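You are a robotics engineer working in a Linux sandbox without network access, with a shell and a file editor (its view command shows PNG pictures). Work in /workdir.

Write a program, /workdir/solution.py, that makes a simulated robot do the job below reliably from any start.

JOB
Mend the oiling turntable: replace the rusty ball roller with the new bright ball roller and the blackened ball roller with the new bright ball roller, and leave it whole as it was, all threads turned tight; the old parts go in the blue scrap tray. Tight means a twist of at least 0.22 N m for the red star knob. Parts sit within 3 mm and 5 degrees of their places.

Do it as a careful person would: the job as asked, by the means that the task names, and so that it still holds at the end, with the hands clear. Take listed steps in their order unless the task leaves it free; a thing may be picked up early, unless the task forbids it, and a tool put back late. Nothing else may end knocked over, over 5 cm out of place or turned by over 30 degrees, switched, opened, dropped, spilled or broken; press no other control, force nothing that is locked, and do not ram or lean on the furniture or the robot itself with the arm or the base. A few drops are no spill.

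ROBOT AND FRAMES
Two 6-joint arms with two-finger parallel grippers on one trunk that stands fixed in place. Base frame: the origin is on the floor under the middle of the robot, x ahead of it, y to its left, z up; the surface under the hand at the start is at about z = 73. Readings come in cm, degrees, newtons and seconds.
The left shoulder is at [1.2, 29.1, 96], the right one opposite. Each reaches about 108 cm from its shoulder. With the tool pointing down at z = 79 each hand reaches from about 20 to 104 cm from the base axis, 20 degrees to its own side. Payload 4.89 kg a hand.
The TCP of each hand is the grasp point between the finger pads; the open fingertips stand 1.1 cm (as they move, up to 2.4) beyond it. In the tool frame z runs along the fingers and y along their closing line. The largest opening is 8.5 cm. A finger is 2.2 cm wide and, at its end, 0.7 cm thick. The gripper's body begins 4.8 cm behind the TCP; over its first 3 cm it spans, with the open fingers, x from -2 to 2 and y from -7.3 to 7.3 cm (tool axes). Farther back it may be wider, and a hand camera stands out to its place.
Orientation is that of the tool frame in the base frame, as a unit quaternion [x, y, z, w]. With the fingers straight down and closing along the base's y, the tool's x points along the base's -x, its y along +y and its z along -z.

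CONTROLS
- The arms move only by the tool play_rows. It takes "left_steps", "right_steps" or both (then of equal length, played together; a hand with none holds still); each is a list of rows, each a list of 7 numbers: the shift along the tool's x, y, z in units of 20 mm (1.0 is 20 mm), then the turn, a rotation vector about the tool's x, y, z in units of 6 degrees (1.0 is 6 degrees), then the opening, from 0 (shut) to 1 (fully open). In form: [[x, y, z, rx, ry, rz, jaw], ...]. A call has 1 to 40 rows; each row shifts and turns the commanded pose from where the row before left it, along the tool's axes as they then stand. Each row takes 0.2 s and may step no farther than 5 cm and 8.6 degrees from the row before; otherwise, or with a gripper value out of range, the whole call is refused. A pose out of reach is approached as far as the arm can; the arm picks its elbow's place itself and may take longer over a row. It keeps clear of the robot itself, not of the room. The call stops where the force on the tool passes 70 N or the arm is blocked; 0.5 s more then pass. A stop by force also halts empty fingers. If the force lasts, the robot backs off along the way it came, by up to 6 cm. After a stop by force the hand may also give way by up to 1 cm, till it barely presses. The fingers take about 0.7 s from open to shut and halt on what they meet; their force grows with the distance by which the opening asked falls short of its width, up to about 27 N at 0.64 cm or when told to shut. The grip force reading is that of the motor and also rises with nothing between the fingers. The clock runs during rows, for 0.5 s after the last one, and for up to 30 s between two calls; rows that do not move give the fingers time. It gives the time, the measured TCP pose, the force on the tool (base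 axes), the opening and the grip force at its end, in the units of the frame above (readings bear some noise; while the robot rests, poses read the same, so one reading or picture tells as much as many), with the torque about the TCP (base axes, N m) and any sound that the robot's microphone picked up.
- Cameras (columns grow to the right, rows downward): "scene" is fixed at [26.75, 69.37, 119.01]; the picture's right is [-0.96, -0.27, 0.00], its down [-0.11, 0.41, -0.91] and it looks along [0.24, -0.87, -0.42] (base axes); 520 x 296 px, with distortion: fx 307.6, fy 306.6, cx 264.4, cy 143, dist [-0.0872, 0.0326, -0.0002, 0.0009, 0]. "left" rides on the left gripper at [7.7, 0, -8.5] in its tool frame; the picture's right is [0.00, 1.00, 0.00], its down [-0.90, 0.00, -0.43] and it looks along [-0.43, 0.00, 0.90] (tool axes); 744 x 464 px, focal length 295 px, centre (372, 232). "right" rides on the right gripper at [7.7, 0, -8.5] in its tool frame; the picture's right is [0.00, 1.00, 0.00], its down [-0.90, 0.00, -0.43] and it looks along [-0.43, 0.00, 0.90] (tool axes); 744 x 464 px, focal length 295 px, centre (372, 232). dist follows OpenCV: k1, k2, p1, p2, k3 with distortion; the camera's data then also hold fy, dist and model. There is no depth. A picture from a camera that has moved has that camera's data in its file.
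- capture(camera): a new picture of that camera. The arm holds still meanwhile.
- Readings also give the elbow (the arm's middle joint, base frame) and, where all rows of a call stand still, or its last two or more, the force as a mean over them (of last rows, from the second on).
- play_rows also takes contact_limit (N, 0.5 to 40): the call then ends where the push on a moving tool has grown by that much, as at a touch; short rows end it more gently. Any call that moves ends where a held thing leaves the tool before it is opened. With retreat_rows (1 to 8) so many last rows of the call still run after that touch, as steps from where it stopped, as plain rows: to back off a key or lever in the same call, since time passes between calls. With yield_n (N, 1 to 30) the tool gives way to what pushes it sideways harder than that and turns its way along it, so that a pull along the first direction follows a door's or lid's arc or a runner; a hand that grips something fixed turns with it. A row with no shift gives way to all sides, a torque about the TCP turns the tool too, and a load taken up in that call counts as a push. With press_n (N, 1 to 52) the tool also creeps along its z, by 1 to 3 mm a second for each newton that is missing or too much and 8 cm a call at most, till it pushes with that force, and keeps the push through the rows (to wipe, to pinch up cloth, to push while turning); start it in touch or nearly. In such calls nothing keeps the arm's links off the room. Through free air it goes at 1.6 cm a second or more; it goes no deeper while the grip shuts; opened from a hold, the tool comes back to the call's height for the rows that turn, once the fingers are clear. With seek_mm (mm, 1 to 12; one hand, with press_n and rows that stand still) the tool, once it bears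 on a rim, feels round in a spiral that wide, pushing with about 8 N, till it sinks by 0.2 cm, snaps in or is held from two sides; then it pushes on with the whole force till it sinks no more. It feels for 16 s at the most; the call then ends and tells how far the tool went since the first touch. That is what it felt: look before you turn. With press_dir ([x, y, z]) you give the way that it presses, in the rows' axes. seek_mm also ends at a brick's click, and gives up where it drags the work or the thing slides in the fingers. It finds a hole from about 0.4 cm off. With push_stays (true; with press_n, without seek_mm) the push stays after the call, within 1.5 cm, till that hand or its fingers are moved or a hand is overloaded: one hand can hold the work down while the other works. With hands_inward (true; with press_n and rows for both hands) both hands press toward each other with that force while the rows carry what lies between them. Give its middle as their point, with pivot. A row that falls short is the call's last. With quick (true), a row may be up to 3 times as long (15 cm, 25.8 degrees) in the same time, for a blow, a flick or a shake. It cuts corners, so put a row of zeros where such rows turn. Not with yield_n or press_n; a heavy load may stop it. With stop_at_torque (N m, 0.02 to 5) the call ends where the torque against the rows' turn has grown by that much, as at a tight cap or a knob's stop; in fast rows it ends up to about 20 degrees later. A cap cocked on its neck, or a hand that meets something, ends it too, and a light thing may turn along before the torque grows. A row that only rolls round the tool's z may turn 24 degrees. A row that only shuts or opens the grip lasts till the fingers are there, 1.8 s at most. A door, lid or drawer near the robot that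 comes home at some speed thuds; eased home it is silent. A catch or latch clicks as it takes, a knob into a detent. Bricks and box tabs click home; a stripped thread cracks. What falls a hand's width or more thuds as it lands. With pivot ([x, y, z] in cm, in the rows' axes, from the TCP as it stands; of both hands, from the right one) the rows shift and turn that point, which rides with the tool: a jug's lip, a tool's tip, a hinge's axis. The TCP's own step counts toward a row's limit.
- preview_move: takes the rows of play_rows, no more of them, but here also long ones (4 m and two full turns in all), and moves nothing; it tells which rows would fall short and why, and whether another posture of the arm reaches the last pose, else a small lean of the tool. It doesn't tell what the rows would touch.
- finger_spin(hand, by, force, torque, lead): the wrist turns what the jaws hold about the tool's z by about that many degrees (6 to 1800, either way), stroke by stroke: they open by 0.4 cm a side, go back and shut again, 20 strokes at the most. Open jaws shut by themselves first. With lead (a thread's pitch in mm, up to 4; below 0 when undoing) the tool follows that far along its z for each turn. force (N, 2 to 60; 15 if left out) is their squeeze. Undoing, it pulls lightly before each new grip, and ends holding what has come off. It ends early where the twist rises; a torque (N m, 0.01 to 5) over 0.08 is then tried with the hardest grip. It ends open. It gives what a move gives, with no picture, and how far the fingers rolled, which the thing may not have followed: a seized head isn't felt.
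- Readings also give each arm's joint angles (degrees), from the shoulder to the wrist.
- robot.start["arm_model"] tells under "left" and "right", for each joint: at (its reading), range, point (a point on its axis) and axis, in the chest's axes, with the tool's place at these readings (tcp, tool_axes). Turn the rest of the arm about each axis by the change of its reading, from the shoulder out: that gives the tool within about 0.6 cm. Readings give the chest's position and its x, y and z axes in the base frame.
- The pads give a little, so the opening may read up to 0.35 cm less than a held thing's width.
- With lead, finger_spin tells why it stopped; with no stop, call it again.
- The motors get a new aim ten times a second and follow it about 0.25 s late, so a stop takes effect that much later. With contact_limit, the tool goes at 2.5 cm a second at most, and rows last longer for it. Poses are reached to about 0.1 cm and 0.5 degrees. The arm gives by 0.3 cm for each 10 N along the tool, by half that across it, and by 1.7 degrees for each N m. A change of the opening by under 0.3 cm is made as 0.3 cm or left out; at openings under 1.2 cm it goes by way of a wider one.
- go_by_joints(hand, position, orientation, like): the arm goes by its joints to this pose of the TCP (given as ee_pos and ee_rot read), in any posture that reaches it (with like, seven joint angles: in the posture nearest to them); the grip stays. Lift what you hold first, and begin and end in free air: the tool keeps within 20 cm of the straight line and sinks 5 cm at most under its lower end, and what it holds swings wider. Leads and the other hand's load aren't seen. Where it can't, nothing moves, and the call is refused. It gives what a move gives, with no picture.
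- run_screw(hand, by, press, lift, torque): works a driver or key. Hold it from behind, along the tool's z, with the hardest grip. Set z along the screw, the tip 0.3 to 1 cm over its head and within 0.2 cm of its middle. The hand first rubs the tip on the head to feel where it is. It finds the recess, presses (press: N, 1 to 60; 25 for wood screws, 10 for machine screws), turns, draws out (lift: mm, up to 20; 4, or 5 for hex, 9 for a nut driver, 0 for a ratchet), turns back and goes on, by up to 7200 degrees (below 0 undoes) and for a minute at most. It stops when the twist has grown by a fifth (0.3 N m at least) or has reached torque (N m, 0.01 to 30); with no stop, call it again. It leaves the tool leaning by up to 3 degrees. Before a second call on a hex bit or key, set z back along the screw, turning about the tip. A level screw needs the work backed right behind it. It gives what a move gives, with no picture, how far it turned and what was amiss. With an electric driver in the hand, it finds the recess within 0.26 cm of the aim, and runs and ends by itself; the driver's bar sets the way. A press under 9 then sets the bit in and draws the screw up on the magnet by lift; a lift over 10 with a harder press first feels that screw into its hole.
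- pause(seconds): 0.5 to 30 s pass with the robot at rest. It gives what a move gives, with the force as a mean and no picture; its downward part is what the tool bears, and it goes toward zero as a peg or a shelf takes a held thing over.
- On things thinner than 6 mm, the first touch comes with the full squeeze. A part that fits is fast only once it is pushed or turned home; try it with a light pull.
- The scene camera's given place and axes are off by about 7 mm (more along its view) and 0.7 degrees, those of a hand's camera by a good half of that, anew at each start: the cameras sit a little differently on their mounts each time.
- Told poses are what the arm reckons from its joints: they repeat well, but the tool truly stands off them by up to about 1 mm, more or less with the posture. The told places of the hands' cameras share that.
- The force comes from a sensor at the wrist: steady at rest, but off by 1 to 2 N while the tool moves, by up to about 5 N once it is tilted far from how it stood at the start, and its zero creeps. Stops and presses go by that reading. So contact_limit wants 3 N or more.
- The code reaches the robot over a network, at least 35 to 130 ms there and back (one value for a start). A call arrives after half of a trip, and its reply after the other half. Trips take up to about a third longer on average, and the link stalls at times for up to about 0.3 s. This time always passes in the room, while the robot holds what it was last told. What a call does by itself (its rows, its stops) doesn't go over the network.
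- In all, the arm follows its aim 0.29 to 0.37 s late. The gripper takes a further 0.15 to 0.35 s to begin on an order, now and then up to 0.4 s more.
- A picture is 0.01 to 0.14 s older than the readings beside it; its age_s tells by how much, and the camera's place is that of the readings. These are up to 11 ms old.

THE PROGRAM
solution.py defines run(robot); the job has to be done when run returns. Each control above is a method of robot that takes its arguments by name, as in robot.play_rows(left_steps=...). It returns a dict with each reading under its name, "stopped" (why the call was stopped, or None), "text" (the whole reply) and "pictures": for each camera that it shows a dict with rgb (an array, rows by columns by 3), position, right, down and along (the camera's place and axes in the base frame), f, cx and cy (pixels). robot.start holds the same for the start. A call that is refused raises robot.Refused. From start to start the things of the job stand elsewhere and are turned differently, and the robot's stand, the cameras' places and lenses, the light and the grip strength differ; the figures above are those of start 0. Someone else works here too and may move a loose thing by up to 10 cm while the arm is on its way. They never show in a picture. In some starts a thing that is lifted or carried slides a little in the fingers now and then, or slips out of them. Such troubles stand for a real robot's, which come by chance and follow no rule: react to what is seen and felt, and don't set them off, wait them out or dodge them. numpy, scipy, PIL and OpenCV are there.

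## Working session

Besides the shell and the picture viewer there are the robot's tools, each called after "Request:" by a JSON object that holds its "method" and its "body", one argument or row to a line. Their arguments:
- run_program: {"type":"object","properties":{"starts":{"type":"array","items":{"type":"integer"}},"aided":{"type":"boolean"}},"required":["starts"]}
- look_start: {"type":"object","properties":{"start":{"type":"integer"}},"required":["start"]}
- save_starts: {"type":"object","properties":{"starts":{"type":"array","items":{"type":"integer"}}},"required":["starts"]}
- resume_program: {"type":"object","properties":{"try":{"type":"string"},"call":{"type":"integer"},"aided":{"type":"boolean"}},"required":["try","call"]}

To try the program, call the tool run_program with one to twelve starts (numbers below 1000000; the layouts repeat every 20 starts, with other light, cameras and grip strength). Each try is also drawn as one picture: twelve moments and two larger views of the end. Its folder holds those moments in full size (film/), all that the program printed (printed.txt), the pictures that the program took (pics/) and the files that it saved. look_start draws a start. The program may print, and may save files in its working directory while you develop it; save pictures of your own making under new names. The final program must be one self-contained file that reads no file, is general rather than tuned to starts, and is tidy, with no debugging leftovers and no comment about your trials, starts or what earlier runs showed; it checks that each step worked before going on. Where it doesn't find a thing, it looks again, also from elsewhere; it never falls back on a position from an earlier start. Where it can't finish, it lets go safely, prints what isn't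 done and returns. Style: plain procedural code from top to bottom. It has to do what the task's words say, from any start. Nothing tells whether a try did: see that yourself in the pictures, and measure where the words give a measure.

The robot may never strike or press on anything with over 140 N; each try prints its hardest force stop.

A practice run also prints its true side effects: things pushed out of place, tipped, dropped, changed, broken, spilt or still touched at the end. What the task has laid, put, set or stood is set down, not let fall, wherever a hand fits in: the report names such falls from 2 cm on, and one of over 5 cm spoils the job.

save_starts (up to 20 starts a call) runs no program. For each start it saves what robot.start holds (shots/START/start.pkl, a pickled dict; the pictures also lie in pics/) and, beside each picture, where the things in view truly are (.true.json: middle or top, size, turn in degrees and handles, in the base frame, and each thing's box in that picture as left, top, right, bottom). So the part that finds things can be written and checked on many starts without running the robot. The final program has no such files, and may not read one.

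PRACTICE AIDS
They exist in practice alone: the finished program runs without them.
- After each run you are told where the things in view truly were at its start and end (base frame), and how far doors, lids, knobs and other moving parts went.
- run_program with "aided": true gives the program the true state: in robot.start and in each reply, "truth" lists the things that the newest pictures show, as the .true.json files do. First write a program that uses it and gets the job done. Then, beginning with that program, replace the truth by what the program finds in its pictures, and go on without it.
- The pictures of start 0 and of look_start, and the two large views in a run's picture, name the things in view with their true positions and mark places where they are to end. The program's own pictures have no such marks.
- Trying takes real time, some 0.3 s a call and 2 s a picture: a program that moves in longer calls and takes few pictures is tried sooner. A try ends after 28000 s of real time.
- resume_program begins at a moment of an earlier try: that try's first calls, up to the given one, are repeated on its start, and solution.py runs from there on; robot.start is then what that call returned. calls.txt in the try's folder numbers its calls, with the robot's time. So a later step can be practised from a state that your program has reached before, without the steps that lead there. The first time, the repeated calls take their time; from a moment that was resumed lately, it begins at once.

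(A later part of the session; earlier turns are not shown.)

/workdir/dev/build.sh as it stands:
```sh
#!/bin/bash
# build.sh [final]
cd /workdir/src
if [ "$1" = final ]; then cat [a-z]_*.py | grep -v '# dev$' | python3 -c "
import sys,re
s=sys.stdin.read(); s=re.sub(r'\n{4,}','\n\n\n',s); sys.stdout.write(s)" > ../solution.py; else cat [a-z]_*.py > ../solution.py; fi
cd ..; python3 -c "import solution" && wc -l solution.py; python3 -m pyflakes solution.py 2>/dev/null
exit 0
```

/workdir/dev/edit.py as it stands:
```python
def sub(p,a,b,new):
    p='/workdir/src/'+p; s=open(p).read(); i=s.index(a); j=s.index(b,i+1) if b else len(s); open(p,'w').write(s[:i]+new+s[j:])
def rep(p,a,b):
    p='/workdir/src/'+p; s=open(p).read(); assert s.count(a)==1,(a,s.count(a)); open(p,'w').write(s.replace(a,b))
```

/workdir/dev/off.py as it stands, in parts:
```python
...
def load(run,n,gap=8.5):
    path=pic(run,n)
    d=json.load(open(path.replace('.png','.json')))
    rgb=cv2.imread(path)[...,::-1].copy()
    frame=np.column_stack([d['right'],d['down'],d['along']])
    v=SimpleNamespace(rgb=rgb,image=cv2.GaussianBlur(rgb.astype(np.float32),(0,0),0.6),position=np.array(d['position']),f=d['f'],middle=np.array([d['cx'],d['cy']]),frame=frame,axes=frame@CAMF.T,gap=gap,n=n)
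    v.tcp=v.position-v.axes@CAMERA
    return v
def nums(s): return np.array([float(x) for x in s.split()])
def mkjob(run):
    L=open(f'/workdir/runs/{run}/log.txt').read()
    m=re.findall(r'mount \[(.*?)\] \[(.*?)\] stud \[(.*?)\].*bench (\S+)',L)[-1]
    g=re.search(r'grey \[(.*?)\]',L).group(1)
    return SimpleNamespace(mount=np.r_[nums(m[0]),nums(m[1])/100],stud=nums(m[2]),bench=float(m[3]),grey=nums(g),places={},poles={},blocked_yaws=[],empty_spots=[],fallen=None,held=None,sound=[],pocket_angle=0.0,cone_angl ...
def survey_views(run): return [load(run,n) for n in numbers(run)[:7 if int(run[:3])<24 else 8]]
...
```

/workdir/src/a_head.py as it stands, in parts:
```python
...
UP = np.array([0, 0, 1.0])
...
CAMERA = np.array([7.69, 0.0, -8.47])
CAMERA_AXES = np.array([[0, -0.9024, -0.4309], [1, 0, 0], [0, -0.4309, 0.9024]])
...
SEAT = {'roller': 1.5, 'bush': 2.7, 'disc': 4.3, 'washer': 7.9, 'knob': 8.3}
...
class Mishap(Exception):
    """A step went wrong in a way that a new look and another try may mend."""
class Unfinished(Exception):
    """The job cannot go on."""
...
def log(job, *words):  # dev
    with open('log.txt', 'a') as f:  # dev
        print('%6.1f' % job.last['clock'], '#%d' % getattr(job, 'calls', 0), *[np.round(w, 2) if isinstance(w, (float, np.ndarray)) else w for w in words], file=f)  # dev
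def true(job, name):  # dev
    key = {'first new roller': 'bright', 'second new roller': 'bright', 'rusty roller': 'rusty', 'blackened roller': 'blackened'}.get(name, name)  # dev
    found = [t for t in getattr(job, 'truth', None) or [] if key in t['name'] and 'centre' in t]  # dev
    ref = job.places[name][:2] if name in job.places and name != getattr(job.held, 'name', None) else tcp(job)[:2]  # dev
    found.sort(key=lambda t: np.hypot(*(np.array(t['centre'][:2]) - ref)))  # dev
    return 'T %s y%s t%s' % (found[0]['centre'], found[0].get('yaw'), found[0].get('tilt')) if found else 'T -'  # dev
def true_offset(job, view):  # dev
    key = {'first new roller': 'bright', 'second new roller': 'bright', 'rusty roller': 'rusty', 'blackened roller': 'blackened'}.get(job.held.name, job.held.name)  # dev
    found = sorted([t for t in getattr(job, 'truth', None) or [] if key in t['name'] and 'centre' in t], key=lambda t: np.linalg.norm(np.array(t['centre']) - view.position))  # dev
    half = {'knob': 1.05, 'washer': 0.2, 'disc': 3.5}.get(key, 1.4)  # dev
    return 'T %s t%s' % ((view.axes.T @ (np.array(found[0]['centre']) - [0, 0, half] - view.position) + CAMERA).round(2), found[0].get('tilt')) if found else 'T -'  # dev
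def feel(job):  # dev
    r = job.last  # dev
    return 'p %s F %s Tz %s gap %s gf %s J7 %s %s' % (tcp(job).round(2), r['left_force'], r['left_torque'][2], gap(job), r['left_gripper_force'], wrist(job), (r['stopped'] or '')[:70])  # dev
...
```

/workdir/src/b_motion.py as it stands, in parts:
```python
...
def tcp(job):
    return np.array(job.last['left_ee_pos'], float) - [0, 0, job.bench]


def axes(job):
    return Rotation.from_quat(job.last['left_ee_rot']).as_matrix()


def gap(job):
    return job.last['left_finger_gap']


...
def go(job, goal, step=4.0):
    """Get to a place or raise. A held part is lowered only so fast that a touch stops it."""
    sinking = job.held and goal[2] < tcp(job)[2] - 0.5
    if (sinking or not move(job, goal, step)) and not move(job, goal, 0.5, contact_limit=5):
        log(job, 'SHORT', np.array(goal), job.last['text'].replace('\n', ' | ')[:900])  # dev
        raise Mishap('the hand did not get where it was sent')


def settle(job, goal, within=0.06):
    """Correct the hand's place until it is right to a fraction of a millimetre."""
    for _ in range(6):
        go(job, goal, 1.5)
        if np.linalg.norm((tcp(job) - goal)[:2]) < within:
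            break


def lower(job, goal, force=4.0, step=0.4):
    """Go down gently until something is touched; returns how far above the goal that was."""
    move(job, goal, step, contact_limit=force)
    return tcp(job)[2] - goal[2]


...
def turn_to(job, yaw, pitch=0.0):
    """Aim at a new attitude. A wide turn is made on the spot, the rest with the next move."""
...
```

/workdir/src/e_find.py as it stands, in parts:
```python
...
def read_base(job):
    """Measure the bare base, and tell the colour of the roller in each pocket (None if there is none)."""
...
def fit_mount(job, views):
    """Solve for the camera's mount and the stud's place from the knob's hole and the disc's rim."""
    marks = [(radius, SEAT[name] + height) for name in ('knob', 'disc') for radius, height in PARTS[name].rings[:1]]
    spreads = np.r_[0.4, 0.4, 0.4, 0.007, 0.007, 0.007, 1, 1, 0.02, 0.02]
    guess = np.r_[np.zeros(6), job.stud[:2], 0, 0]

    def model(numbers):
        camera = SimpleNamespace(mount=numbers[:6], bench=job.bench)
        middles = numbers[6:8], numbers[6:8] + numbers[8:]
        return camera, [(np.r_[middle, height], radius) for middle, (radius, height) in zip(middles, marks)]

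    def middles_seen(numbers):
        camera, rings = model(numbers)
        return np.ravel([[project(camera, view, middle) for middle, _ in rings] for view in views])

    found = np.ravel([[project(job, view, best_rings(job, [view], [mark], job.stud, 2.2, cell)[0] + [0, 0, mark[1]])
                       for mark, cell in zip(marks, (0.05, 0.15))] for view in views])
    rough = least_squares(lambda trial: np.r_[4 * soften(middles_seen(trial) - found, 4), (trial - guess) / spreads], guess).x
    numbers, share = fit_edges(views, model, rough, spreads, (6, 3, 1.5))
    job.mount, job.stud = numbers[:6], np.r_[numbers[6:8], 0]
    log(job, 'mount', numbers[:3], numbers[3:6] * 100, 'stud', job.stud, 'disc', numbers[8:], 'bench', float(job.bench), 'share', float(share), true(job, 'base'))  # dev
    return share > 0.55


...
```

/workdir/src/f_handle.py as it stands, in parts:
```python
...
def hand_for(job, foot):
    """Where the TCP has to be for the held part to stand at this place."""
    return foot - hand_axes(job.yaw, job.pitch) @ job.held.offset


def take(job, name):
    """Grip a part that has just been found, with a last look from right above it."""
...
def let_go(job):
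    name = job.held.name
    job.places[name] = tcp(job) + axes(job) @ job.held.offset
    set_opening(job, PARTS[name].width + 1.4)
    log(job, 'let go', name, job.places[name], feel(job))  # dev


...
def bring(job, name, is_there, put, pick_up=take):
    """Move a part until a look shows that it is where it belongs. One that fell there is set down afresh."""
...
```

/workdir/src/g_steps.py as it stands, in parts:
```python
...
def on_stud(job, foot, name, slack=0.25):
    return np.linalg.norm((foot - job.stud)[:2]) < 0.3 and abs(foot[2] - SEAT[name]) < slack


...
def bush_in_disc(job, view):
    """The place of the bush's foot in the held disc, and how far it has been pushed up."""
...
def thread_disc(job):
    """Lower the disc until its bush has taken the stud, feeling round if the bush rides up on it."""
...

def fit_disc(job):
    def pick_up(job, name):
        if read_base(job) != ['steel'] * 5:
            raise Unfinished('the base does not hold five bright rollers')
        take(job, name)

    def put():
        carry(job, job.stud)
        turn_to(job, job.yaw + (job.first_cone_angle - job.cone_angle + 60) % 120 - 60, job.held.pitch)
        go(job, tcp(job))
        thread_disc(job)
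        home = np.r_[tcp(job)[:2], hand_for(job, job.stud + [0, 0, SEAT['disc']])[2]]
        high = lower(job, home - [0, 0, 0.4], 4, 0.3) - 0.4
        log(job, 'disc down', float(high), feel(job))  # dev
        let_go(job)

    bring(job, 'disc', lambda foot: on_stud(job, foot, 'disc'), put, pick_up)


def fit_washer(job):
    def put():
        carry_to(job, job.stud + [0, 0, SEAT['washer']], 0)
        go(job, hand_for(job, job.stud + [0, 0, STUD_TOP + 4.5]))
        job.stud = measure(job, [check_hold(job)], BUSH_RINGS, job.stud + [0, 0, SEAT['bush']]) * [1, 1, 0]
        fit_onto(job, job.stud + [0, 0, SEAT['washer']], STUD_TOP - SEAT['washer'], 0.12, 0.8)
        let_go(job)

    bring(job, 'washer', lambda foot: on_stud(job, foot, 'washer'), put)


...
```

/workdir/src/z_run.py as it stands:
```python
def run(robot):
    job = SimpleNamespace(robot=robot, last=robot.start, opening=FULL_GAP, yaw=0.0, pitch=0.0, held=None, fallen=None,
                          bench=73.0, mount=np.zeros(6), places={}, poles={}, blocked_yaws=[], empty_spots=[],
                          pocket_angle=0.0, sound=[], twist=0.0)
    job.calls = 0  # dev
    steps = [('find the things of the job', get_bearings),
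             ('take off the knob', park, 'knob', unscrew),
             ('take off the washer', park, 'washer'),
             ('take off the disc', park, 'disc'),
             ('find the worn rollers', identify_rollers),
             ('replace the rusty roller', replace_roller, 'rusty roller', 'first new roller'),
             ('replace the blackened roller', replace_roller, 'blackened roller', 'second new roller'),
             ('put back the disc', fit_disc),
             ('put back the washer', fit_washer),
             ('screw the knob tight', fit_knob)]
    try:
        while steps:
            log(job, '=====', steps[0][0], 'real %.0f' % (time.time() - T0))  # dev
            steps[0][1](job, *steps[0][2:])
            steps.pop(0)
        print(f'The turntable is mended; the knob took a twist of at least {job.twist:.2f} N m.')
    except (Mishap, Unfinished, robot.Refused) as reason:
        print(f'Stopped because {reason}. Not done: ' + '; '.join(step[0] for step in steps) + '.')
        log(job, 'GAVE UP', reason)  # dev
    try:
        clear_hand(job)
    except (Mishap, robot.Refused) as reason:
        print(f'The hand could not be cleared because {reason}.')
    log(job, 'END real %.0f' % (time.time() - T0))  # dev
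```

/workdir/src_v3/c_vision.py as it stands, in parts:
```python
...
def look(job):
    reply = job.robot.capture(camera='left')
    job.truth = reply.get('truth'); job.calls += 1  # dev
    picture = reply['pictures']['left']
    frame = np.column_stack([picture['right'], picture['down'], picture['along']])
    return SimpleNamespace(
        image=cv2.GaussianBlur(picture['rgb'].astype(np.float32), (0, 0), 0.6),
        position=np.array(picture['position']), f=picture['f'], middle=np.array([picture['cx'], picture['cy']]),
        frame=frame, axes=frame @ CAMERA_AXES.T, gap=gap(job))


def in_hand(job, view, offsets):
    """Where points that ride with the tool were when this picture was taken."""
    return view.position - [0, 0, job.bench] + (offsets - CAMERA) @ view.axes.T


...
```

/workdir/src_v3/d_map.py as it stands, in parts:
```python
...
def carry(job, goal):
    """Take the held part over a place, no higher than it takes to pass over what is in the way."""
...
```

View /workdir/dev/a.png

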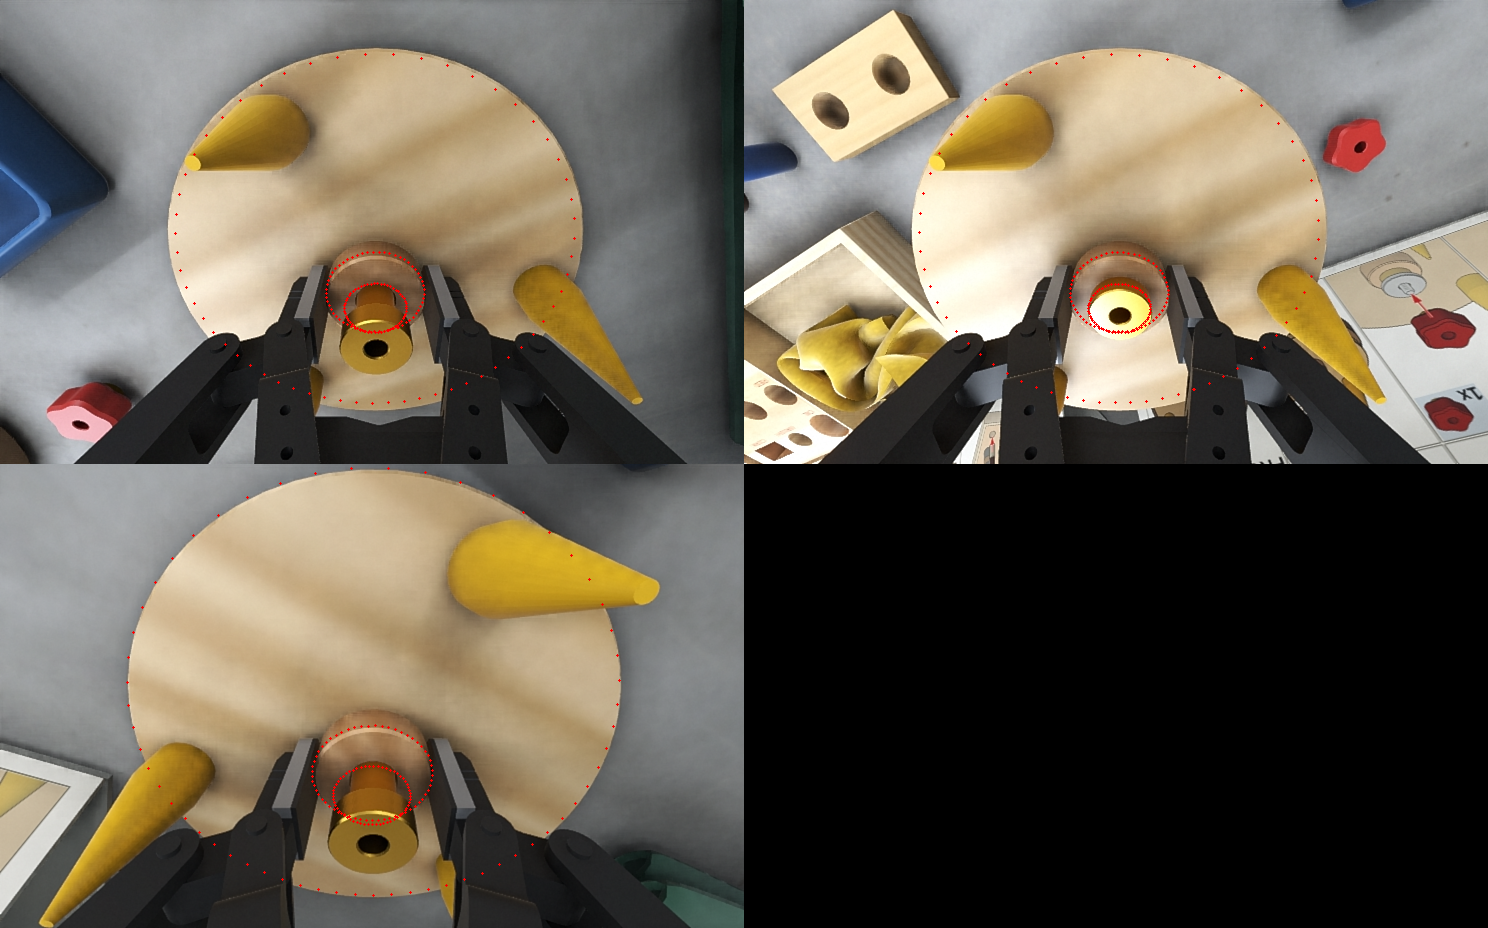

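```bash
cd /workdir; for r in 033_start216 033_start215; do f=$(ls runs/$r/pics/*_left.json | head -1); echo $f; cat $f; echo; done; head -5 runs/033_start216/calls.txt; ls runs/033_start216 | head; python3 - <<'EOF'
import glob,json,re,numpy as np
rows=[]
for d in sorted(glob.glob('/workdir/runs/0[23]*')):
    try:
        j=json.load(open(sorted(glob.glob(d+'/pics/*_left.json'))[1]))
        m=re.findall(r'mount \[(.*?)\] \[(.*?)\]',open(d+'/log.txt').read())[-1]
        L=open(d+'/log.txt').read()
        h=re.search(r'HOLD disc score (\S+)',L)
        rows.append((j['f'],j['cx'],j['cy'],'dist' in j,m[0],h and h.group(1),d[-12:]))
    except Exception as e: pass
for r in sorted(rows): print(r)
EOF
```

```text
runs/033_start216/pics/000_left.json
{"position": [52.27, 7.28, 110.73], "right": [-0.0021, 1.0, 0.0004], "down": [0.9032, 0.0017, 0.4292], "along": [0.4292, 0.0012, -0.9032], "f": 295.0, "cx": 372.0, "cy": 232.0, "age_s": 0.025}
runs/033_start215/pics/000_left.json
{"position": [45.04, 19.25, 117.17], "right": [0.0005, 1.0, 0.0001], "down": [0.9035, -0.0005, 0.4286], "along": [0.4286, -0.0001, -0.9035], "f": 295.0, "cx": 372.0, "cy": 232.0, "age_s": 0.027}
1 3.8 s play_rows
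2 5.5 s play_rows
3 5.5 s capture
4 7.3 s play_rows
5 7.3 s capture
calls.txt
film
film.png
log.txt
pics
printed.txt
solution.py
(295.0, 372.0, 232.0, False, ' 0.04  0.04 -0.85', '0.52', '033_start212')
(295.0, 372.0, 232.0, False, ' 0.04  0.1  -0.64', '0.48', '033_start210')
(295.0, 372.0, 232.0, False, ' 0.05 -0.12 -0.01', '0.48', '/024_start78')
(295.0, 372.0, 232.0, False, ' 0.07  0.24 -1.03', '0.49', '/024_start73')
(295.0, 372.0, 232.0, False, ' 0.07 -0.25  0.22', '0.44', '033_start219')
(295.0, 372.0, 232.0, False, ' 0.08  0.17 -0.25', '0.47', '/032_start77')
(295.0, 372.0, 232.0, False, ' 0.09  0.19 -0.15', '0.48', '022_start201')
(295.0, 372.0, 232.0, False, ' 0.11 -0.26  0.18', '0.48', '/024_start94')
(295.0, 372.0, 232.0, False, ' 0.12 -0.07  0.2 ', '0.49', '022_start208')
(295.0, 372.0, 232.0, False, ' 0.14  0.61 -0.29', '0.48', '/031_start69')
(295.0, 372.0, 232.0, False, ' 0.15  0.61 -0.29', '0.49', '/030_start69')
(295.0, 372.0, 232.0, False, ' 0.18 -0.26  0.22', '0.46', '/023_start54')
(295.0, 372.0, 232.0, False, ' 0.19 -0.1   0.13', '0.48', '022_start202')
(295.0, 372.0, 232.0, False, ' 0.2   0.19 -0.21', '0.55', '022_start205')
(295.0, 372.0, 232.0, False, ' 0.26  0.38 -0.13', '0.43', '/023_start56')
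(295.0, 372.0, 232.0, False, ' 0.26 -0.03 -0.05', '0.49', '/031_start60')
(295.0, 372.0, 232.0, False, ' 0.26 -0.03 -0.05', '0.5', '/030_start60')
(295.0, 372.0, 232.0, False, ' 0.31 -0.02 -0.93', None, '022_start204')
(295.0, 372.0, 232.0, False, ' 0.34  0.12 -0.37', '0.49', '/031_start72')
(295.0, 372.0, 232.0, False, ' 0.39 -0.12  0.42', '0.48', '033_start211')
(295.0, 372.0, 232.0, False, ' 0.43  0.15 -0.59', '0.48', '/024_start58')
(295.0, 372.0, 232.0, False, ' 0.71 -0.17 -0.1 ', '0.48', '/024_start59')
(295.0, 372.0, 232.0, False, '-0.    0.06 -0.31', '0.47', '/023_start50')
(295.0, 372.0, 232.0, False, '-0.01 -0.02 -1.06', '0.5', '033_start218')
(295.0, 372.0, 232.0, False, '-0.01 -0.28 -0.59', '0.51', '/032_start76')
(295.0, 372.0, 232.0, False, '-0.03  0.53  0.07', None, '/023_start52')
(295.0, 372.0, 232.0, False, '-0.03 -0.44  0.99', '0.48', '/030_start61')
(295.0, 372.0, 232.0, False, '-0.04 -0.14  0.98', '0.46', '033_start215')
(295.0, 372.0, 232.0, False, '-0.07 -0.   -0.39', '0.53', '/030_start62')
(295.0, 372.0, 232.0, False, '-0.1   0.07 -0.21', '0.45', '/031_start70')
(295.0, 372.0, 232.0, False, '-0.1   0.11  0.17', '0.48', '/032_start75')
(295.0, 372.0, 232.0, False, '-0.1   0.22  0.14', '0.4', '/023_start55')
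(295.0, 372.0, 232.0, False, '-0.1   0.23  0.31', '0.49', '/031_start71')
(295.0, 372.0, 232.0, False, '-0.12 -0.14  0.27', '0.49', '022_start203')
(295.0, 372.0, 232.0, False, '-0.14  0.   -0.54', '0.52', '/032_start81')
(295.0, 372.0, 232.0, False, '-0.14  0.01 -0.5 ', '0.46', '/031_start63')
(295.0, 372.0, 232.0, False, '-0.14 -0.26  0.08', '0.44', '/024_start79')
(295.0, 372.0, 232.0, False, '-0.15  0.02 -0.49', '0.47', '/030_start63')
(295.0, 372.0, 232.0, False, '-0.15 -0.01 -0.3 ', '0.51', '/031_start67')
(295.0, 372.0, 232.0, False, '-0.16  0.36 -0.04', '0.48', '/032_start80')
(295.0, 372.0, 232.0, False, '-0.16 -0.01 -0.29', '0.52', '/030_start67')
(295.0, 372.0, 232.0, False, '-0.17 -0.21 -0.4 ', '0.51', '/030_start65')
(295.0, 372.0, 232.0, False, '-0.18  0.1  -0.22', '0.51', '/023_start53')
(295.0, 372.0, 232.0, False, '-0.18  0.54 -0.64', '0.52', '/032_start82')
(295.0, 372.0, 232.0, False, '-0.19  0.05 -0.28', '0.49', '030_start114')
(295.0, 372.0, 232.0, False, '-0.19 -0.21 -0.05', '0.47', '/024_start74')
(295.0, 372.0, 232.0, False, '-0.2   0.04 -1.52', '0.24', '033_start216')
(295.0, 372.0, 232.0, False, '-0.22  0.04 -0.27', '0.46', '031_start114')
(295.0, 372.0, 232.0, False, '-0.23 -0.32  1.12', '0.44', '022_start209')
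(295.0, 372.0, 232.0, False, '-0.29 -0.42  0.18', '0.47', '033_start214')
(295.0, 372.0, 232.0, False, '-0.41 -0.39  0.47', '0.49', '022_start207')
(295.0, 372.0, 232.0, False, '0.01 0.02 0.14', '0.48', '022_start200')
(295.0, 372.0, 232.0, False, '0.01 0.18 0.32', '0.43', '/023_start51')
(295.0, 372.0, 232.0, False, '0.02 0.16 0.11', '0.52', '033_start213')
(295.0, 372.0, 232.0, False, '0.1  0.15 0.1 ', '0.5', '022_start206')
(295.0, 372.0, 232.0, False, '0.14 0.03 0.3 ', '0.42', '/023_start57')
(295.0, 372.0, 232.0, False, '0.17 0.06 0.44', '0.5', '/024_start64')
(295.0, 372.0, 232.0, False, '0.19 0.36 0.1 ', '0.49', '/030_start68')
(295.0, 372.0, 232.0, False, '0.23 0.19 0.5 ', '0.48', '033_start217')
(295.0, 372.0, 232.0, False, '0.3  0.13 0.73', '0.47', '/030_start66')
```

```bash
cd /workdir; cat > /tmp/v.py <<'EOF'
exec(open('/workdir/dev/off.py').read())
for run in sorted(os.listdir('/workdir/runs')):
    if run[:3] not in ('033','022','032'): continue
    L=open(f'/workdir/runs/{run}/log.txt').read()
    m=re.search(r'#(\d+) closed disc p \[(.*?)\]',L)
    if not m: continue
    job=mkjob(run)
    v=load(run,int(m.group(1))+1,4.35); p=nums(m.group(2))+[0,0,job.bench]
    print(run,(v.axes.T@(v.position-p)).round(2),job.mount[:3])
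EOF
python3 /tmp/v.py
```

```text
022_start200 [ 7.71  0.05 -8.43] [0.01 0.02 0.14]
022_start201 [ 7.7  -0.01 -8.44] [ 0.09  0.19 -0.15]
022_start202 [ 7.68 -0.04 -8.44] [ 0.19 -0.1   0.13]
022_start203 [ 7.68 -0.04 -8.46] [-0.12 -0.14  0.27]
022_start205 [ 7.69  0.04 -8.49] [ 0.2   0.19 -0.21]
022_start206 [ 7.69  0.06 -8.46] [0.1  0.15 0.1 ]
022_start207 [ 7.67 -0.06 -8.44] [-0.41 -0.39  0.47]
022_start208 [ 7.71 -0.05 -8.43] [ 0.12 -0.07  0.2 ]
022_start209 [ 7.68  0.   -8.45] [-0.23 -0.32  1.12]
032_start75 [ 7.69 -0.03 -8.47] [-0.1   0.11  0.17]
032_start76 [ 7.67 -0.02 -8.47] [-0.01 -0.28 -0.59]
032_start77 [ 7.64  0.02 -8.47] [ 0.08  0.17 -0.25]
032_start80 [ 7.7  -0.02 -8.45] [-0.16  0.36 -0.04]
032_start81 [ 7.75 -0.01 -8.43] [-0.14  0.   -0.54]
032_start82 [ 7.73 -0.01 -8.43] [-0.18  0.54 -0.64]
033_start210 [ 7.67  0.07 -8.45] [ 0.04  0.1  -0.64]
033_start211 [ 7.69 -0.06 -8.47] [ 0.39 -0.12  0.42]
033_start212 [ 7.66 -0.06 -8.47] [ 0.04  0.04 -0.85]
033_start213 [ 7.66 -0.02 -8.46] [0.02 0.16 0.11]
033_start214 [ 7.69 -0.   -8.46] [-0.29 -0.42  0.18]
033_start215 [ 7.69  0.03 -8.46] [-0.04 -0.14  0.98]
033_start216 [ 7.53  0.02 -8.  ] [-0.2   0.04 -1.52]
033_start217 [ 7.7   0.03 -8.45] [0.23 0.19 0.5 ]
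033_start218 [ 7.65  0.   -8.38] [-0.01 -0.02 -1.06]
033_start219 [ 7.66 -0.04 -8.45] [ 0.07 -0.25  0.22]
```

```bash
cd /workdir; cat > /tmp/v.py <<'EOF'
exec(open('/workdir/dev/off.py').read())
import pickle
A=[]
for d in sorted(glob.glob('/workdir/shots/*/start.pkl')):
    s=pickle.load(open(d,'rb')); p=s['pictures']['left']
    R=Rotation.from_quat(s['left_ee_rot']).as_matrix()
    frame=np.column_stack([p['right'],p['down'],p['along']])
    off=R.T@(np.array(p['position'])-s['left_ee_pos'])
    rot=Rotation.from_matrix(R.T@frame@CAMERA_AXES.T).as_rotvec(degrees=True)
    A.append(np.r_[off,rot,p['f']])
    if abs(off-CAMERA).max()>0.06 or abs(rot).max()>0.2: print(d,off.round(2),rot.round(2))
A=np.array(A); print(len(A)); print(np.median(A,0).round(3)); print(A.std(0).round(3)); print(s['left_ee_rot'],s['left_ee_pos'],p['position'])
EOF
python3 /tmp/v.py; grep -n "CAMERA" src/*.py | grep -v "# dev" | cut -c1-170
```

```text
/workdir/shots/101/start.pkl [ 7.6   0.   -8.47] [ 0.03 -0.02 -0.07]
/workdir/shots/116/start.pkl [ 7.56 -0.01 -8.16] [0.03 0.05 0.03]
/workdir/shots/129/start.pkl [ 7.76  0.03 -8.45] [0.   0.04 0.05]
/workdir/shots/156/start.pkl [ 8.01  0.04 -8.33] [-0.    0.03  0.05]
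80
[  7.69   -0.001  -8.458   0.018   0.033   0.007 295.   ]
[0.048 0.028 0.039 0.054 0.056 0.064 0.   ]
[0.0, 1.0, 0.0, 0.0] [65.65, 19.96, 99.8] [ 57.95  19.98 108.28]
src/a_head.py:17:CAMERA = np.array([7.69, 0.0, -8.47])
src/a_head.py:18:CAMERA_AXES = np.array([[0, -0.9024, -0.4309], [1, 0, 0], [0, -0.4309, 0.9024]])
src/c_vision.py:12:        frame=frame, axes=frame @ CAMERA_AXES.T, gap=gap(job))
src/c_vision.py:17:    return view.position - [0, 0, job.bench] + (offsets - CAMERA) @ view.axes.T
src/e_find.py:12:        move(job, np.array([x + shift, y + 2 * shift, z]) - hand_axes(yaw, pitch) @ CAMERA)
src/f_handle.py:61:        sight = foot + [0, 0, part.rings[-1][1]] - in_hand(job, view, CAMERA)
```

```bash
cd /workdir; cat > /tmp/e.py <<'EOF'
exec(open('/workdir/dev/edit.py').read())
rep('c_vision.py',"""    frame = np.column_stack([picture['right'], picture['down'], picture['along']])
    return SimpleNamespace(
        image=cv2.GaussianBlur(picture['rgb'].astype(np.float32), (0, 0), 0.6),
        position=np.array(picture['position']), f=picture['f'], middle=np.array([picture['cx'], picture['cy']]),
        frame=frame, axes=frame @ CAMERA_AXES.T, gap=gap(job))
""","""    position, frame = np.array(picture['position']), np.column_stack([picture[k] for k in ('right', 'down', 'along')])
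    job.camera_places.append(axes(job).T @ (position - job.last['left_ee_pos']))
    return SimpleNamespace(
        image=cv2.GaussianBlur(picture['rgb'].astype(np.float32), (0, 0), 0.6),
        position=position, f=picture['f'], middle=np.array([picture['cx'], picture['cy']]),
        frame=frame, axes=frame @ CAMERA_AXES.T, on_hand=np.median(job.camera_places, 0), gap=gap(job))
""")
rep('c_vision.py',"(offsets - CAMERA) @ view.axes.T","(offsets - view.on_hand) @ view.axes.T")
rep('f_handle.py',"in_hand(job, view, CAMERA)","in_hand(job, view, view.on_hand)")
rep('a_head.py',"CAMERA = np.array([7.69, 0.0, -8.47])\n","CAMERA = np.array([7.7, 0.0, -8.5])  # roughly where it rides on the hand\n")
rep('a_head.py',"view.position) + CAMERA)","view.position) + view.on_hand)")
rep('z_run.py',"pocket_angle=0.0, sound=[], twist=0.0)","camera_places=[], pocket_angle=0.0, sound=[], twist=0.0)")
rep('g_steps.py',"""        if read_base(job) != ['steel'] * 5:
            raise Unfinished('the base does not hold five bright rollers')
        take(job, name)
""","""        if job.places[name][2] < 1:
            read_base(job)
        take(job, name)
""")
rep('g_steps.py',"""        log(job, 'disc down', float(high), feel(job))  # dev
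        let_go(job)

""","""        log(job, 'disc down', float(high), feel(job))  # dev
        if high > 0.8:
            raise Mishap('the disc sticks above the rollers')
        let_go(job)

    if not any(read_base(job) == ['steel'] * 5 for _ in range(2)):
        raise Unfinished('the base does not hold five bright rollers')
""")
rep('e_find.py',"'share', float(share), true(job, 'base'))","'share', float(share), 'told', views[-1].on_hand, true(job, 'base'))")
EOF
python3 /tmp/e.py; sed -i 's/gap=gap,n=n)/gap=gap,n=n,on_hand=np.array([7.69,0,-8.46]))/' dev/off.py; sed -i 's/empty_spots=\[\]/empty_spots=[],camera_places=[]/' dev/exp.sh; grep -h "disc down" runs/0[23]*/log.txt | awk '{print $5}' | sort -n | uniq -c | tr '\n' ' '; for s in 210 214 217; do echo "== $s"; grep -B3 -A22 "left the fingers" runs/033_start$s/log.txt | grep -E "MISHAP|FOUND|closed|attitude|set down|carried|HOLD" | cut -c1-170; done
```

```text
      1 -0.1       3 -0.07       4 -0.06       5 -0.05       6 -0.04       7 -0.03       8 -0.02       2 -0.01       1 0.0       1 0.01       1 0.02       1 0.05       1 0.16       1 2.8       1 3.62       1 5.23 == 210
 415.5 #290 closed second new roller p [ 38.07 -24.32   4.33] F [0.1, -0.8, 1.3] Tz -0.02 gap 2.8 gf 39.9 J7 -16.3 
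 415.5 #291 HOLD second new roller score 0.65 fixed [-0.03 -0.01 -0.  ] 0.7 loose [-0.12 -0.01  0.12] -0.81 0.72 offset [-0.02  0.    3.76] T - 
 417.4 #292 MISHAP the second new roller left the fingers p [ 38.1  -24.34  12.65] F [0.2, 0.3, 0.0] Tz -0.03 gap 0.0 gf 31.1 J7 -16.3 stopped in row 7 (left hand): the h
 430.1 #304 FOUND second new roller [ 38.66 -24.37   1.16] [ 0.81 -0.06  0.58] T -
 430.1 #305 attitude second new roller [ 38.66 -24.37   2.87] -184.03 0.0 room 0.0
 443.1 #310 closed second new roller p [ 38.69 -24.36   4.75] F [0.2, 0.3, 0.7] Tz -0.03 gap 2.8 gf 39.7 J7 -130.3 
 443.1 #317 attitude second new roller [39.2 27.6  0. ] -50.0 -54.72 room 3.0
 452.5 #319 carried second new roller p [39.01 27.59 15.26] F [-0.3, -0.5, -0.7] Tz -0.02 gap 2.8 gf 40.1 J7 -163.9 
 464.1 #323 set down second new roller [0. 0. 0.] 0.04 p [40.15 26.46  2.88] F [1.8, -6.5, 1.7] Tz -0.33 gap 2.8 gf 40.1 J7 -19.2 stopped in row 9 (left hand): the force 
 474.7 #331 FOUND second new roller [39.24 27.6  -0.09]  T -
 474.7 #332 attitude second new roller [39.24 27.6   3.66] 0.0 0.0 room 2.0
 486.0 #338 closed second new roller p [39.31 27.66  3.7 ] F [0.6, 0.2, 0.9] Tz -0.01 gap 2.72 gf 39.5 J7 1.8 
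 486.0 #339 HOLD second new roller score 0.53 fixed [-0.01  0.06 -0.  ] 0.74 loose [-0.05  0.    0.01] -1.11 0.76 offset [0.04 0.   3.79] T - 
 494.2 #341 carried second new roller p [ 60.35 -14.35  14.12] F [0.6, 0.3, -0.6] Tz -0.02 gap 2.72 gf 39.9 J7 36.5 
 494.2 #342 attitude second new roller [ 60.27 -14.45   1.5 ] 0.0 0.0 room 1.89
 497.2 #345 HOLD second new roller score 0.52 fixed [ 0.   -0.02 -0.  ] 0.76 loose [-0.13  0.    0.08] -1.7 0.72 offset [ 0.04 -0.02  3.78] T - 
== 214
 514.1 #367 closed disc p [49.8  24.51  3.43] F [0.7, -0.3, 0.7] Tz 0.0 gap 4.37 gf 34.7 J7 45.5 
 514.1 #368 HOLD disc score 0.41 fixed [ 0.   -0.04 -0.  ] 0.28 loose [ 0.02  0.08 -0.12] -0.25 0.64 offset [-0.01 -0.07  3.54] T - 
 515.9 #369 MISHAP the disc left the fingers p [49.82 24.48  9.88] F [0.0, -0.3, -0.3] Tz -0.04 gap 1.73 gf 1.6 J7 45.6 stopped in row 5 (left hand): the held thing left 
 523.7 #376 FOUND disc [49.88 24.47 -0.15]  T -
 528.1 #381 attitude disc [49.88 24.47  3.35] -20.0 0.0 room 1.26
 540.7 #387 closed disc p [49.97 24.39  3.41] F [0.2, 0.3, 3.7] Tz -0.17 gap 4.39 gf 33.8 J7 -14.6 
 540.7 #388 HOLD disc score 0.38 fixed [ 0.15 -0.04 -0.  ] 0.28 loose [-0.02  0.03 -0.15] -0.27 0.65 offset [ 0.18 -0.02  3.56] T - 
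 548.0 #390 carried disc p [43.38 -5.26 17.83] F [-0.5, -0.8, -2.9] Tz -0.03 gap 4.39 gf 34.8 J7 18.7 
 549.2 #392 HOLD disc score 0.43 fixed [-0.1   0.08 -0.  ] 0.31 loose [ 0.01 -0.04 -0.08] -0.34 0.43 offset [0.08 0.06 3.56] T - 
== 217
 401.3 #290 closed second new roller p [ 41.38 -25.33   3.78] F [0.6, 0.8, 1.3] Tz 0.0 gap 2.79 gf 30.8 J7 52.0 
 401.3 #291 HOLD second new roller score 0.53 fixed [-0.03  0.05 -0.  ] 0.7 loose [-0.1  -0.01  0.17] 0.26 0.71 offset [-0.    0.02  3.8 ] T - 
 403.1 #292 MISHAP the second new roller left the fingers p [ 41.37 -25.33  10.91] F [-0.2, 0.8, 0.0] Tz -0.01 gap 0.0 gf 24.6 J7 52.5 stopped in row 6 (left hand): the h
 456.7 #331 FOUND second new roller [ 40.33 -17.58  -0.08] [ 0.16 -0.97  0.16] T -
 456.7 #332 attitude second new roller [ 40.33 -17.58   1.63] 99.38 0.0 room 0.9
 469.6 #337 closed second new roller p [ 40.35 -17.57   3.48] F [0.3, 0.5, 0.4] Tz 0.0 gap 2.79 gf 31.0 J7 147.9 
 469.6 #343 attitude second new roller [40.8 34.   0. ] -90.0 -60.0 room 3.0
 478.2 #345 carried second new roller p [40.64 33.95 10.91] F [0.3, 0.2, -0.3] Tz -0.01 gap 2.79 gf 30.8 J7 90.6 
 488.6 #349 set down second new roller [0. 0. 0.] 0.16 p [40.79 32.42  2.79] F [-0.6, -0.5, 1.5] Tz -0.05 gap 2.79 gf 30.7 J7 -47.7 stopped in row 9 (left hand): the forc
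 498.9 #357 FOUND second new roller [40.81 33.63 -0.08]  T -
 498.9 #358 attitude second new roller [40.81 33.63  3.67] 100.0 0.0 room 2.0
```

```bash
cd /workdir; for f in $(grep -lE "disc down (3.62|5.23|0.16)" runs/0[23]*/log.txt); do echo == $f; grep -E -B9 -A7 "disc down (3.62|5.23)" $f | grep -v "   pocket" | cut -c1-190; done
```

```text
== runs/022_start206/log.txt
== runs/023_start51/log.txt
 505.0 #391    measure (9.5, 1.14) [66.01 12.46 -0.08] moved [ 0.01 -0.01  0.  ] score 0.63 share 0.7
 510.1 #394 closed disc p [66.01 12.48  3.41] F [0.1, 0.8, 0.1] Tz 0.08 gap 4.35 gf 39.4 J7 -25.1 
 510.1 #395 HOLD disc score 0.4 fixed [ 0.01 -0.01 -0.  ] 0.27 loose [-0.01  0.03 -0.1 ] -0.19 0.65 offset [ 0.02 -0.02  3.49] T [-0.07 -0.04  3.35] t0 
 516.1 #397 carried disc p [53.7  -7.46 15.28] F [0.5, 0.7, -3.5] Tz 0.03 gap 4.35 gf 39.5 J7 -4.9 
 518.0 #400 HOLD disc score 0.52 fixed [-0.07  0.04 -0.  ] 0.42 loose [ 0.   -0.   -0.03] -0.03 0.45 offset [-0.06  0.03  3.49] T [-0.11  0.03  3.32] t0 
 518.0 #400 bush [ 0.04 -0.16 -0.1 ] 0.94 T [53.7, -7.5, 85.7] y31.0 t0
 518.0 #400    measure (1.3, 5.2) [53.74 -7.52 10.08] moved [ 0.04 -0.07 -0.  ] score 0.93 share 0.51
 525.6 #408 bush [-0.04 -0.08 -0.1 ] 0.93 T [53.6, -7.4, 84.2] y34.0 t2
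 525.6 #408    measure (1.3, 5.2) [53.56 -7.34  8.55] moved [-0.02 -0.01  0.  ] score 0.93 share 0.57
 528.5 #409 disc down 3.62 p [53.6  -7.35 11.41] F [0.9, -0.1, -3.6] Tz 0.02 gap 4.35 gf 38.8 J7 -52.9 stopped in row 11 (left hand): the force on the tool changed by as muc
 529.7 #410 let go disc [53.63 -7.43  7.92] p [53.57 -7.33 11.38] F [-0.1, 0.3, 0.4] Tz 0.03 gap 5.85 gf 0.1 J7 -52.9 
 535.4 #416    spot disc [52.83 -6.43  7.32] score 0.22
 538.4 #420    spot disc [53.63 -7.43  4.5 ] score 0.59
 542.1 #424    spot disc [53.63 -7.43  4.2 ] score 0.45
 542.1 #424 FOUND disc [53.64 -7.39  4.28]  T [53.6, -7.5, 80.8] y33.0 t0
 542.1 #424 ===== put back the washer real 927
 545.6 #428    spot washer [ 37.89 -15.62   0.  ] score 0.93
== runs/031_start69/log.txt
 803.5 #559 HOLD disc score 0.4 fixed [-0.09 -0.02 -0.  ] 0.27 loose [-0.01  0.04 -0.11] -0.32 0.63 offset [-0.11 -0.02  3.51] T [-0.15  0.05  3.37] t0 
 810.9 #561 carried disc p [ 53.68 -10.58  17.57] F [-0.2, 0.5, -2.5] Tz 0.02 gap 4.4 gf 31.8 J7 77.1 
 811.9 #563 HOLD disc score 0.54 fixed [-0.01 -0.02 -0.  ] 0.29 loose [ 0.    0.06 -0.11] -0.29 0.68 offset [-0.12 -0.04  3.51] T [-0.09 -0.01  3.4 ] t0 
 811.9 #563 bush [ 0.    0.08 -0.1 ] 0.86 T [53.7, -10.6, 88.0] y-87.0 t0
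 811.9 #563    measure (1.3, 5.2) [ 53.73 -10.56  12.36] moved [-0.03  0.04  0.  ] score 0.83 share 0.66
 816.4 #566 bush [-0.12 -0.08  0.7 ] 0.89 T [53.5, -10.8, 84.8] y-87.0 t1
 823.5 #568 bush [-0.12 -0.08  0.7 ] 0.88 T [53.5, -10.7, 84.8] y-86.0 t1
 829.4 #570 bush [-0.2  -0.16  0.2 ] 0.87 T [53.5, -10.7, 84.1] y-86.0 t3
 829.4 #570    measure (1.3, 5.2) [ 53.45 -10.75   8.4 ] moved [-0.03 -0.03 -0.  ] score 0.83 share 0.6
 831.0 #571 disc down 5.23 p [ 53.47 -10.71  13.04] F [-0.2, 0.9, -2.8] Tz 0.02 gap 4.4 gf 31.7 J7 76.1 stopped in row 4 (left hand): the force on the tool changed by as much
 832.4 #572 let go disc [ 53.59 -10.66   9.53] p [ 53.36 -10.82  13.12] F [-0.4, -0.5, 0.6] Tz 0.0 gap 5.84 gf 0.1 J7 76.2 
 838.4 #578    spot disc [52.59 -9.26  8.93] score 0.19
 841.5 #582    spot disc [ 53.59 -10.66   4.5 ] score 0.58
 845.2 #586    spot disc [ 53.59 -10.66   4.2 ] score 0.49
 845.2 #586 FOUND disc [ 53.63 -10.67   4.28]  T [53.6, -10.7, 80.8] y-84.0 t0
 845.2 #586 ===== put back the washer real 1372
 848.8 #590    spot washer [41.52  2.42  0.  ] score 0.91
```

```bash
cd /workdir; sed -n '/put back the disc/,/disc down/p' runs/031_start69/log.txt | grep -v "   pocket" | cut -c1-190 | head -12; sed -n '/^55[5-9] \|^56[0-9] \|^57[01] /p' runs/031_start69/calls.txt; for d in runs/0[23]*; do n=$(grep -c " bush \[" $d/log.txt 2>/dev/null); [ "$n" -gt 2 ] && echo $d $n $(grep " bush \[" $d/log.txt | sed 's/.*bush \(\[[^]]*\]\).*/\1/' | head -5); done; echo; grep -l " bush \[" runs/0[23]*/log.txt | wc -l
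```

```text
 781.8 #542 ===== put back the disc real 1261
 786.0 #546    spot disc [58.77 21.1   0.  ] score 0.41
 786.0 #546 FOUND disc [58.73 21.19 -0.07]  T [58.7, 21.2, 76.5] y-84.0 t0
 790.5 #550    measure (10.0, 2.63) [ 53.67 -10.58  -0.  ] moved [-0.  0. -0.] score 0.75 share 0.77
 790.5 #550 BASE [ 53.67 -10.58  -0.  ] -30.5 ['steel', 'steel', 'steel', 'steel', 'steel'] T [53.6, -10.6, 77.6] y-84.0 t0
 790.5 #551 attitude disc [58.73 21.19  3.43] 40.0 0.0 room 1.33
 798.2 #555    measure (9.5, 1.14) [58.71 21.2  -0.07] moved [-0.01  0.01  0.  ] score 0.66 share 0.71
 803.5 #558 closed disc p [58.69 21.19  3.44] F [-0.1, 0.0, 1.0] Tz -0.02 gap 4.4 gf 31.8 J7 48.1 
 803.5 #559 HOLD disc score 0.4 fixed [-0.09 -0.02 -0.  ] 0.27 loose [-0.01  0.04 -0.11] -0.32 0.63 offset [-0.11 -0.02  3.51] T [-0.15  0.05  3.37] t0 
 810.9 #561 carried disc p [ 53.68 -10.58  17.57] F [-0.2, 0.5, -2.5] Tz 0.02 gap 4.4 gf 31.8 J7 77.1 
 811.9 #563 HOLD disc score 0.54 fixed [-0.01 -0.02 -0.  ] 0.29 loose [ 0.    0.06 -0.11] -0.29 0.68 offset [-0.12 -0.04  3.51] T [-0.09 -0.01  3.4 ] t0 
 811.9 #563 bush [ 0.    0.08 -0.1 ] 0.86 T [53.7, -10.6, 88.0] y-87.0 t0
555 798.3 s capture
556 799.9 s play_rows
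557 801.4 s play_rows
558 803.5 s play_rows
559 803.5 s capture
560 806.6 s play_rows
561 810.9 s play_rows
562 811.9 s play_rows
563 811.9 s capture
564 814.0 s play_rows
565 816.4 s play_rows
566 816.5 s capture
567 823.5 s play_rows
568 823.6 s capture
569 829.4 s play_rows
570 829.5 s capture
571 831.0 s play_rows
runs/022_start206 3 [ 0.08 -0.12 -0.2 ] [ 0.16 -0.12 0.7 ] [ 0.08 -0.08 -0.2 ]
runs/031_start69 4 [ 0. 0.08 -0.1 ] [-0.12 -0.08 0.7 ] [-0.12 -0.08 0.7 ] [-0.2 -0.16 0.2 ]
runs/032_start75 3 [ 0.08 0.04 -0.1 ] [-0.04 -0.08 0.6 ] [-0.04 -0.08 0. ]
runs/033_start216 34 [0.16 0.16 0.5 ] [0.16 0.16 0.6 ] [0.16 0.12 0.4 ] [0.16 0.16 0.5 ] [0.16 0.16 0.5 ]

44bash: [: : integer expected
bash: [: : integer expected
bash: [: : integer expected
```

```bash
cd /workdir; cat > /tmp/e.py <<'EOF'
exec(open('/workdir/dev/edit.py').read())
sub('g_steps.py',"def fit_disc(job):","def fit_washer(job):",'''def slide_disc_down(job):
    """Lower the threaded disc onto the rollers. Where the bush binds on the stud, set it straight and go on."""
    height = hand_for(job, job.stud + [0, 0, SEAT['disc']])[2]
    for force in (4, 6, 8, 10):
        high = lower(job, np.r_[tcp(job)[:2], height - 0.4], force, 0.3) - 0.4
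        log(job, 'disc down', float(high), feel(job))  # dev
        if high < 0.8:
            return
        go(job, tcp(job) + 0.2 * UP)
        settle(job, tcp(job) + (job.stud - bush_in_disc(job, look(job))[0]) * [1, 1, 0])
    raise Mishap('the disc sticks above the rollers')


def fit_disc(job):
    def pick_up(job, name):
        if job.places[name][2] < 1:
            read_base(job)
        take(job, name)

    def put():
        carry(job, job.stud)
        turn_to(job, job.yaw + (job.first_cone_angle - job.cone_angle + 60) % 120 - 60, job.held.pitch)
        go(job, tcp(job))
        thread_disc(job)
        slide_disc_down(job)
        let_go(job)

    if not any(read_base(job) == ['steel'] * 5 for _ in range(2)):
        raise Unfinished('the base does not hold five bright rollers')
    bring(job, 'disc', lambda foot: on_stud(job, foot, 'disc'), put, pick_up)


''')
EOF
python3 /tmp/e.py; bash dev/build.sh; grep -hE "fit (washer|first|second)" runs/0[23]*/log.txt | awk '{n=($0 ~ /nudge \[0\. 0\. 0\.\]/)?"first":"nudged"; k=($4=="washer")?"washer":"roller"; c[k" "n]++} END{for(x in c) print x,c[x]}'; for d in runs/0[23]*; do n=$(grep -cE "fit (first|second)" $d/log.txt 2>/dev/null); [ "${n:-0}" -gt 3 ] && echo $d roller $n; n=$(grep -cE "fit washer" $d/log.txt 2>/dev/null); [ "${n:-0}" -gt 1 ] && echo $d washer $n; n=$(grep -cE "knob on" $d/log.txt 2>/dev/null); [ "${n:-0}" -gt 1 ] && echo $d knob $n; done; grep -E "fit first|pushed" runs/031_start69/log.txt | cut -c1-150 | head -30
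```

```text
1519 solution.py
washer first 43
roller first 90
roller nudged 11
washer nudged 24
runs/022_start201 washer 2
runs/023_start53 washer 4
runs/023_start54 washer 2
runs/023_start56 washer 3
runs/024_start59 washer 2
runs/024_start73 washer 2
runs/030_start62 washer 2
runs/030_start69 roller 6
runs/031_start69 roller 7
runs/032_start75 washer 9
runs/032_start77 washer 2
runs/032_start82 washer 5
runs/033_start213 washer 2
 515.9 #354 fit first new roller nudge [0. 0. 0.] high 1.0 p [ 46.83 -11.35   6.2 ] F [0.6, 0.8, 1.2] Tz 0.02 gap 2.76 gf 31.6 J7 91.4 stopped in row 
 517.7 #355 pushed 8 high 1.0 p [ 46.83 -11.37   6.2 ] F [-0.1, 4.5, 7.8] Tz 0.01 gap 2.76 gf 32.1 J7 91.5 
 519.4 #356 pushed 14 high 0.95 p [ 46.86 -11.34   6.15] F [-0.9, 6.3, 12.0] Tz 0.02 gap 2.76 gf 31.5 J7 91.4 
 526.1 #362 fit first new roller nudge [-0.15  0.    0.  ] high 1.0 p [ 46.77 -11.31   6.2 ] F [1.2, 0.3, 1.7] Tz 0.01 gap 2.76 gf 32.2 J7 91.0 stoppe
 527.9 #363 pushed 8 high 1.0 p [ 46.78 -11.33   6.2 ] F [3.2, 2.9, 5.4] Tz 0.01 gap 2.76 gf 31.3 J7 91.1 
 529.8 #364 pushed 14 high 0.94 p [ 46.82 -11.3    6.14] F [1.5, 5.3, 14.1] Tz 0.01 gap 2.76 gf 31.8 J7 91.1 
 535.4 #369 fit first new roller nudge [-0.08 -0.13  0.  ] high 1.12 p [ 46.76 -11.48   6.32] F [0.5, -0.4, 1.7] Tz 0.01 gap 2.76 gf 31.8 J7 91.1 stop
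 537.2 #370 pushed 8 high 1.12 p [ 46.76 -11.48   6.32] F [-0.5, 0.3, 5.9] Tz 0.0 gap 2.76 gf 31.7 J7 91.1 
 539.0 #371 pushed 14 high 1.08 p [ 46.81 -11.51   6.28] F [-0.4, 3.8, 12.1] Tz 0.01 gap 2.76 gf 31.8 J7 91.2 
 542.5 #374 fit first new roller nudge [ 0.07 -0.13  0.  ] high 1.1 p [ 46.94 -11.58   6.3 ] F [-0.4, -0.2, 1.6] Tz 0.01 gap 2.76 gf 31.6 J7 91.1 stop
 544.3 #375 pushed 8 high 1.1 p [ 46.95 -11.6    6.3 ] F [-1.1, 0.9, 6.2] Tz 0.02 gap 2.76 gf 31.6 J7 91.1 
 546.0 #376 pushed 14 high 1.09 p [ 46.97 -11.62   6.29] F [-2.4, 2.0, 12.7] Tz 0.01 gap 2.76 gf 32.1 J7 91.1 
 551.0 #380 fit first new roller nudge [ 0.15 -0.    0.  ] high 0.98 p [ 46.94 -11.28   6.18] F [0.0, 0.6, 1.7] Tz 0.01 gap 2.76 gf 31.7 J7 91.0 stopp
 552.7 #381 pushed 8 high 0.94 p [ 46.92 -11.26   6.14] F [-1.5, 2.2, 7.5] Tz 0.02 gap 2.76 gf 31.7 J7 91.0 
 554.5 #382 pushed 14 high 0.88 p [ 46.89 -11.26   6.08] F [-2.0, 5.7, 12.5] Tz 0.03 gap 2.76 gf 31.3 J7 91.1 
 559.3 #386 fit first new roller nudge [0.08 0.13 0.  ] high 0.91 p [ 46.9  -11.22   6.11] F [-0.4, 0.4, 0.7] Tz 0.0 gap 2.76 gf 32.4 J7 91.1 stopped 
 561.1 #387 pushed 8 high 0.22 p [ 46.92 -11.23   5.42] F [0.0, -0.6, 0.4] Tz 0.01 gap 2.76 gf 32.1 J7 91.1 
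 562.8 #388 pushed 14 high -0.11 p [ 46.92 -11.22   5.09] F [-3.0, 2.7, 13.0] Tz 0.02 gap 2.76 gf 31.3 J7 91.1 
 772.9 #535 pushed 8 high 0.93 p [ 59.45 -14.04   6.2 ] F [2.9, 3.3, 6.9] Tz 0.01 gap 2.76 gf 32.1 J7 46.5 
 774.6 #536 pushed 14 high -0.05 p [ 59.41 -14.01   5.22] F [2.9, 2.8, 7.5] Tz 0.01 gap 2.76 gf 31.8 J7 46.5 
```

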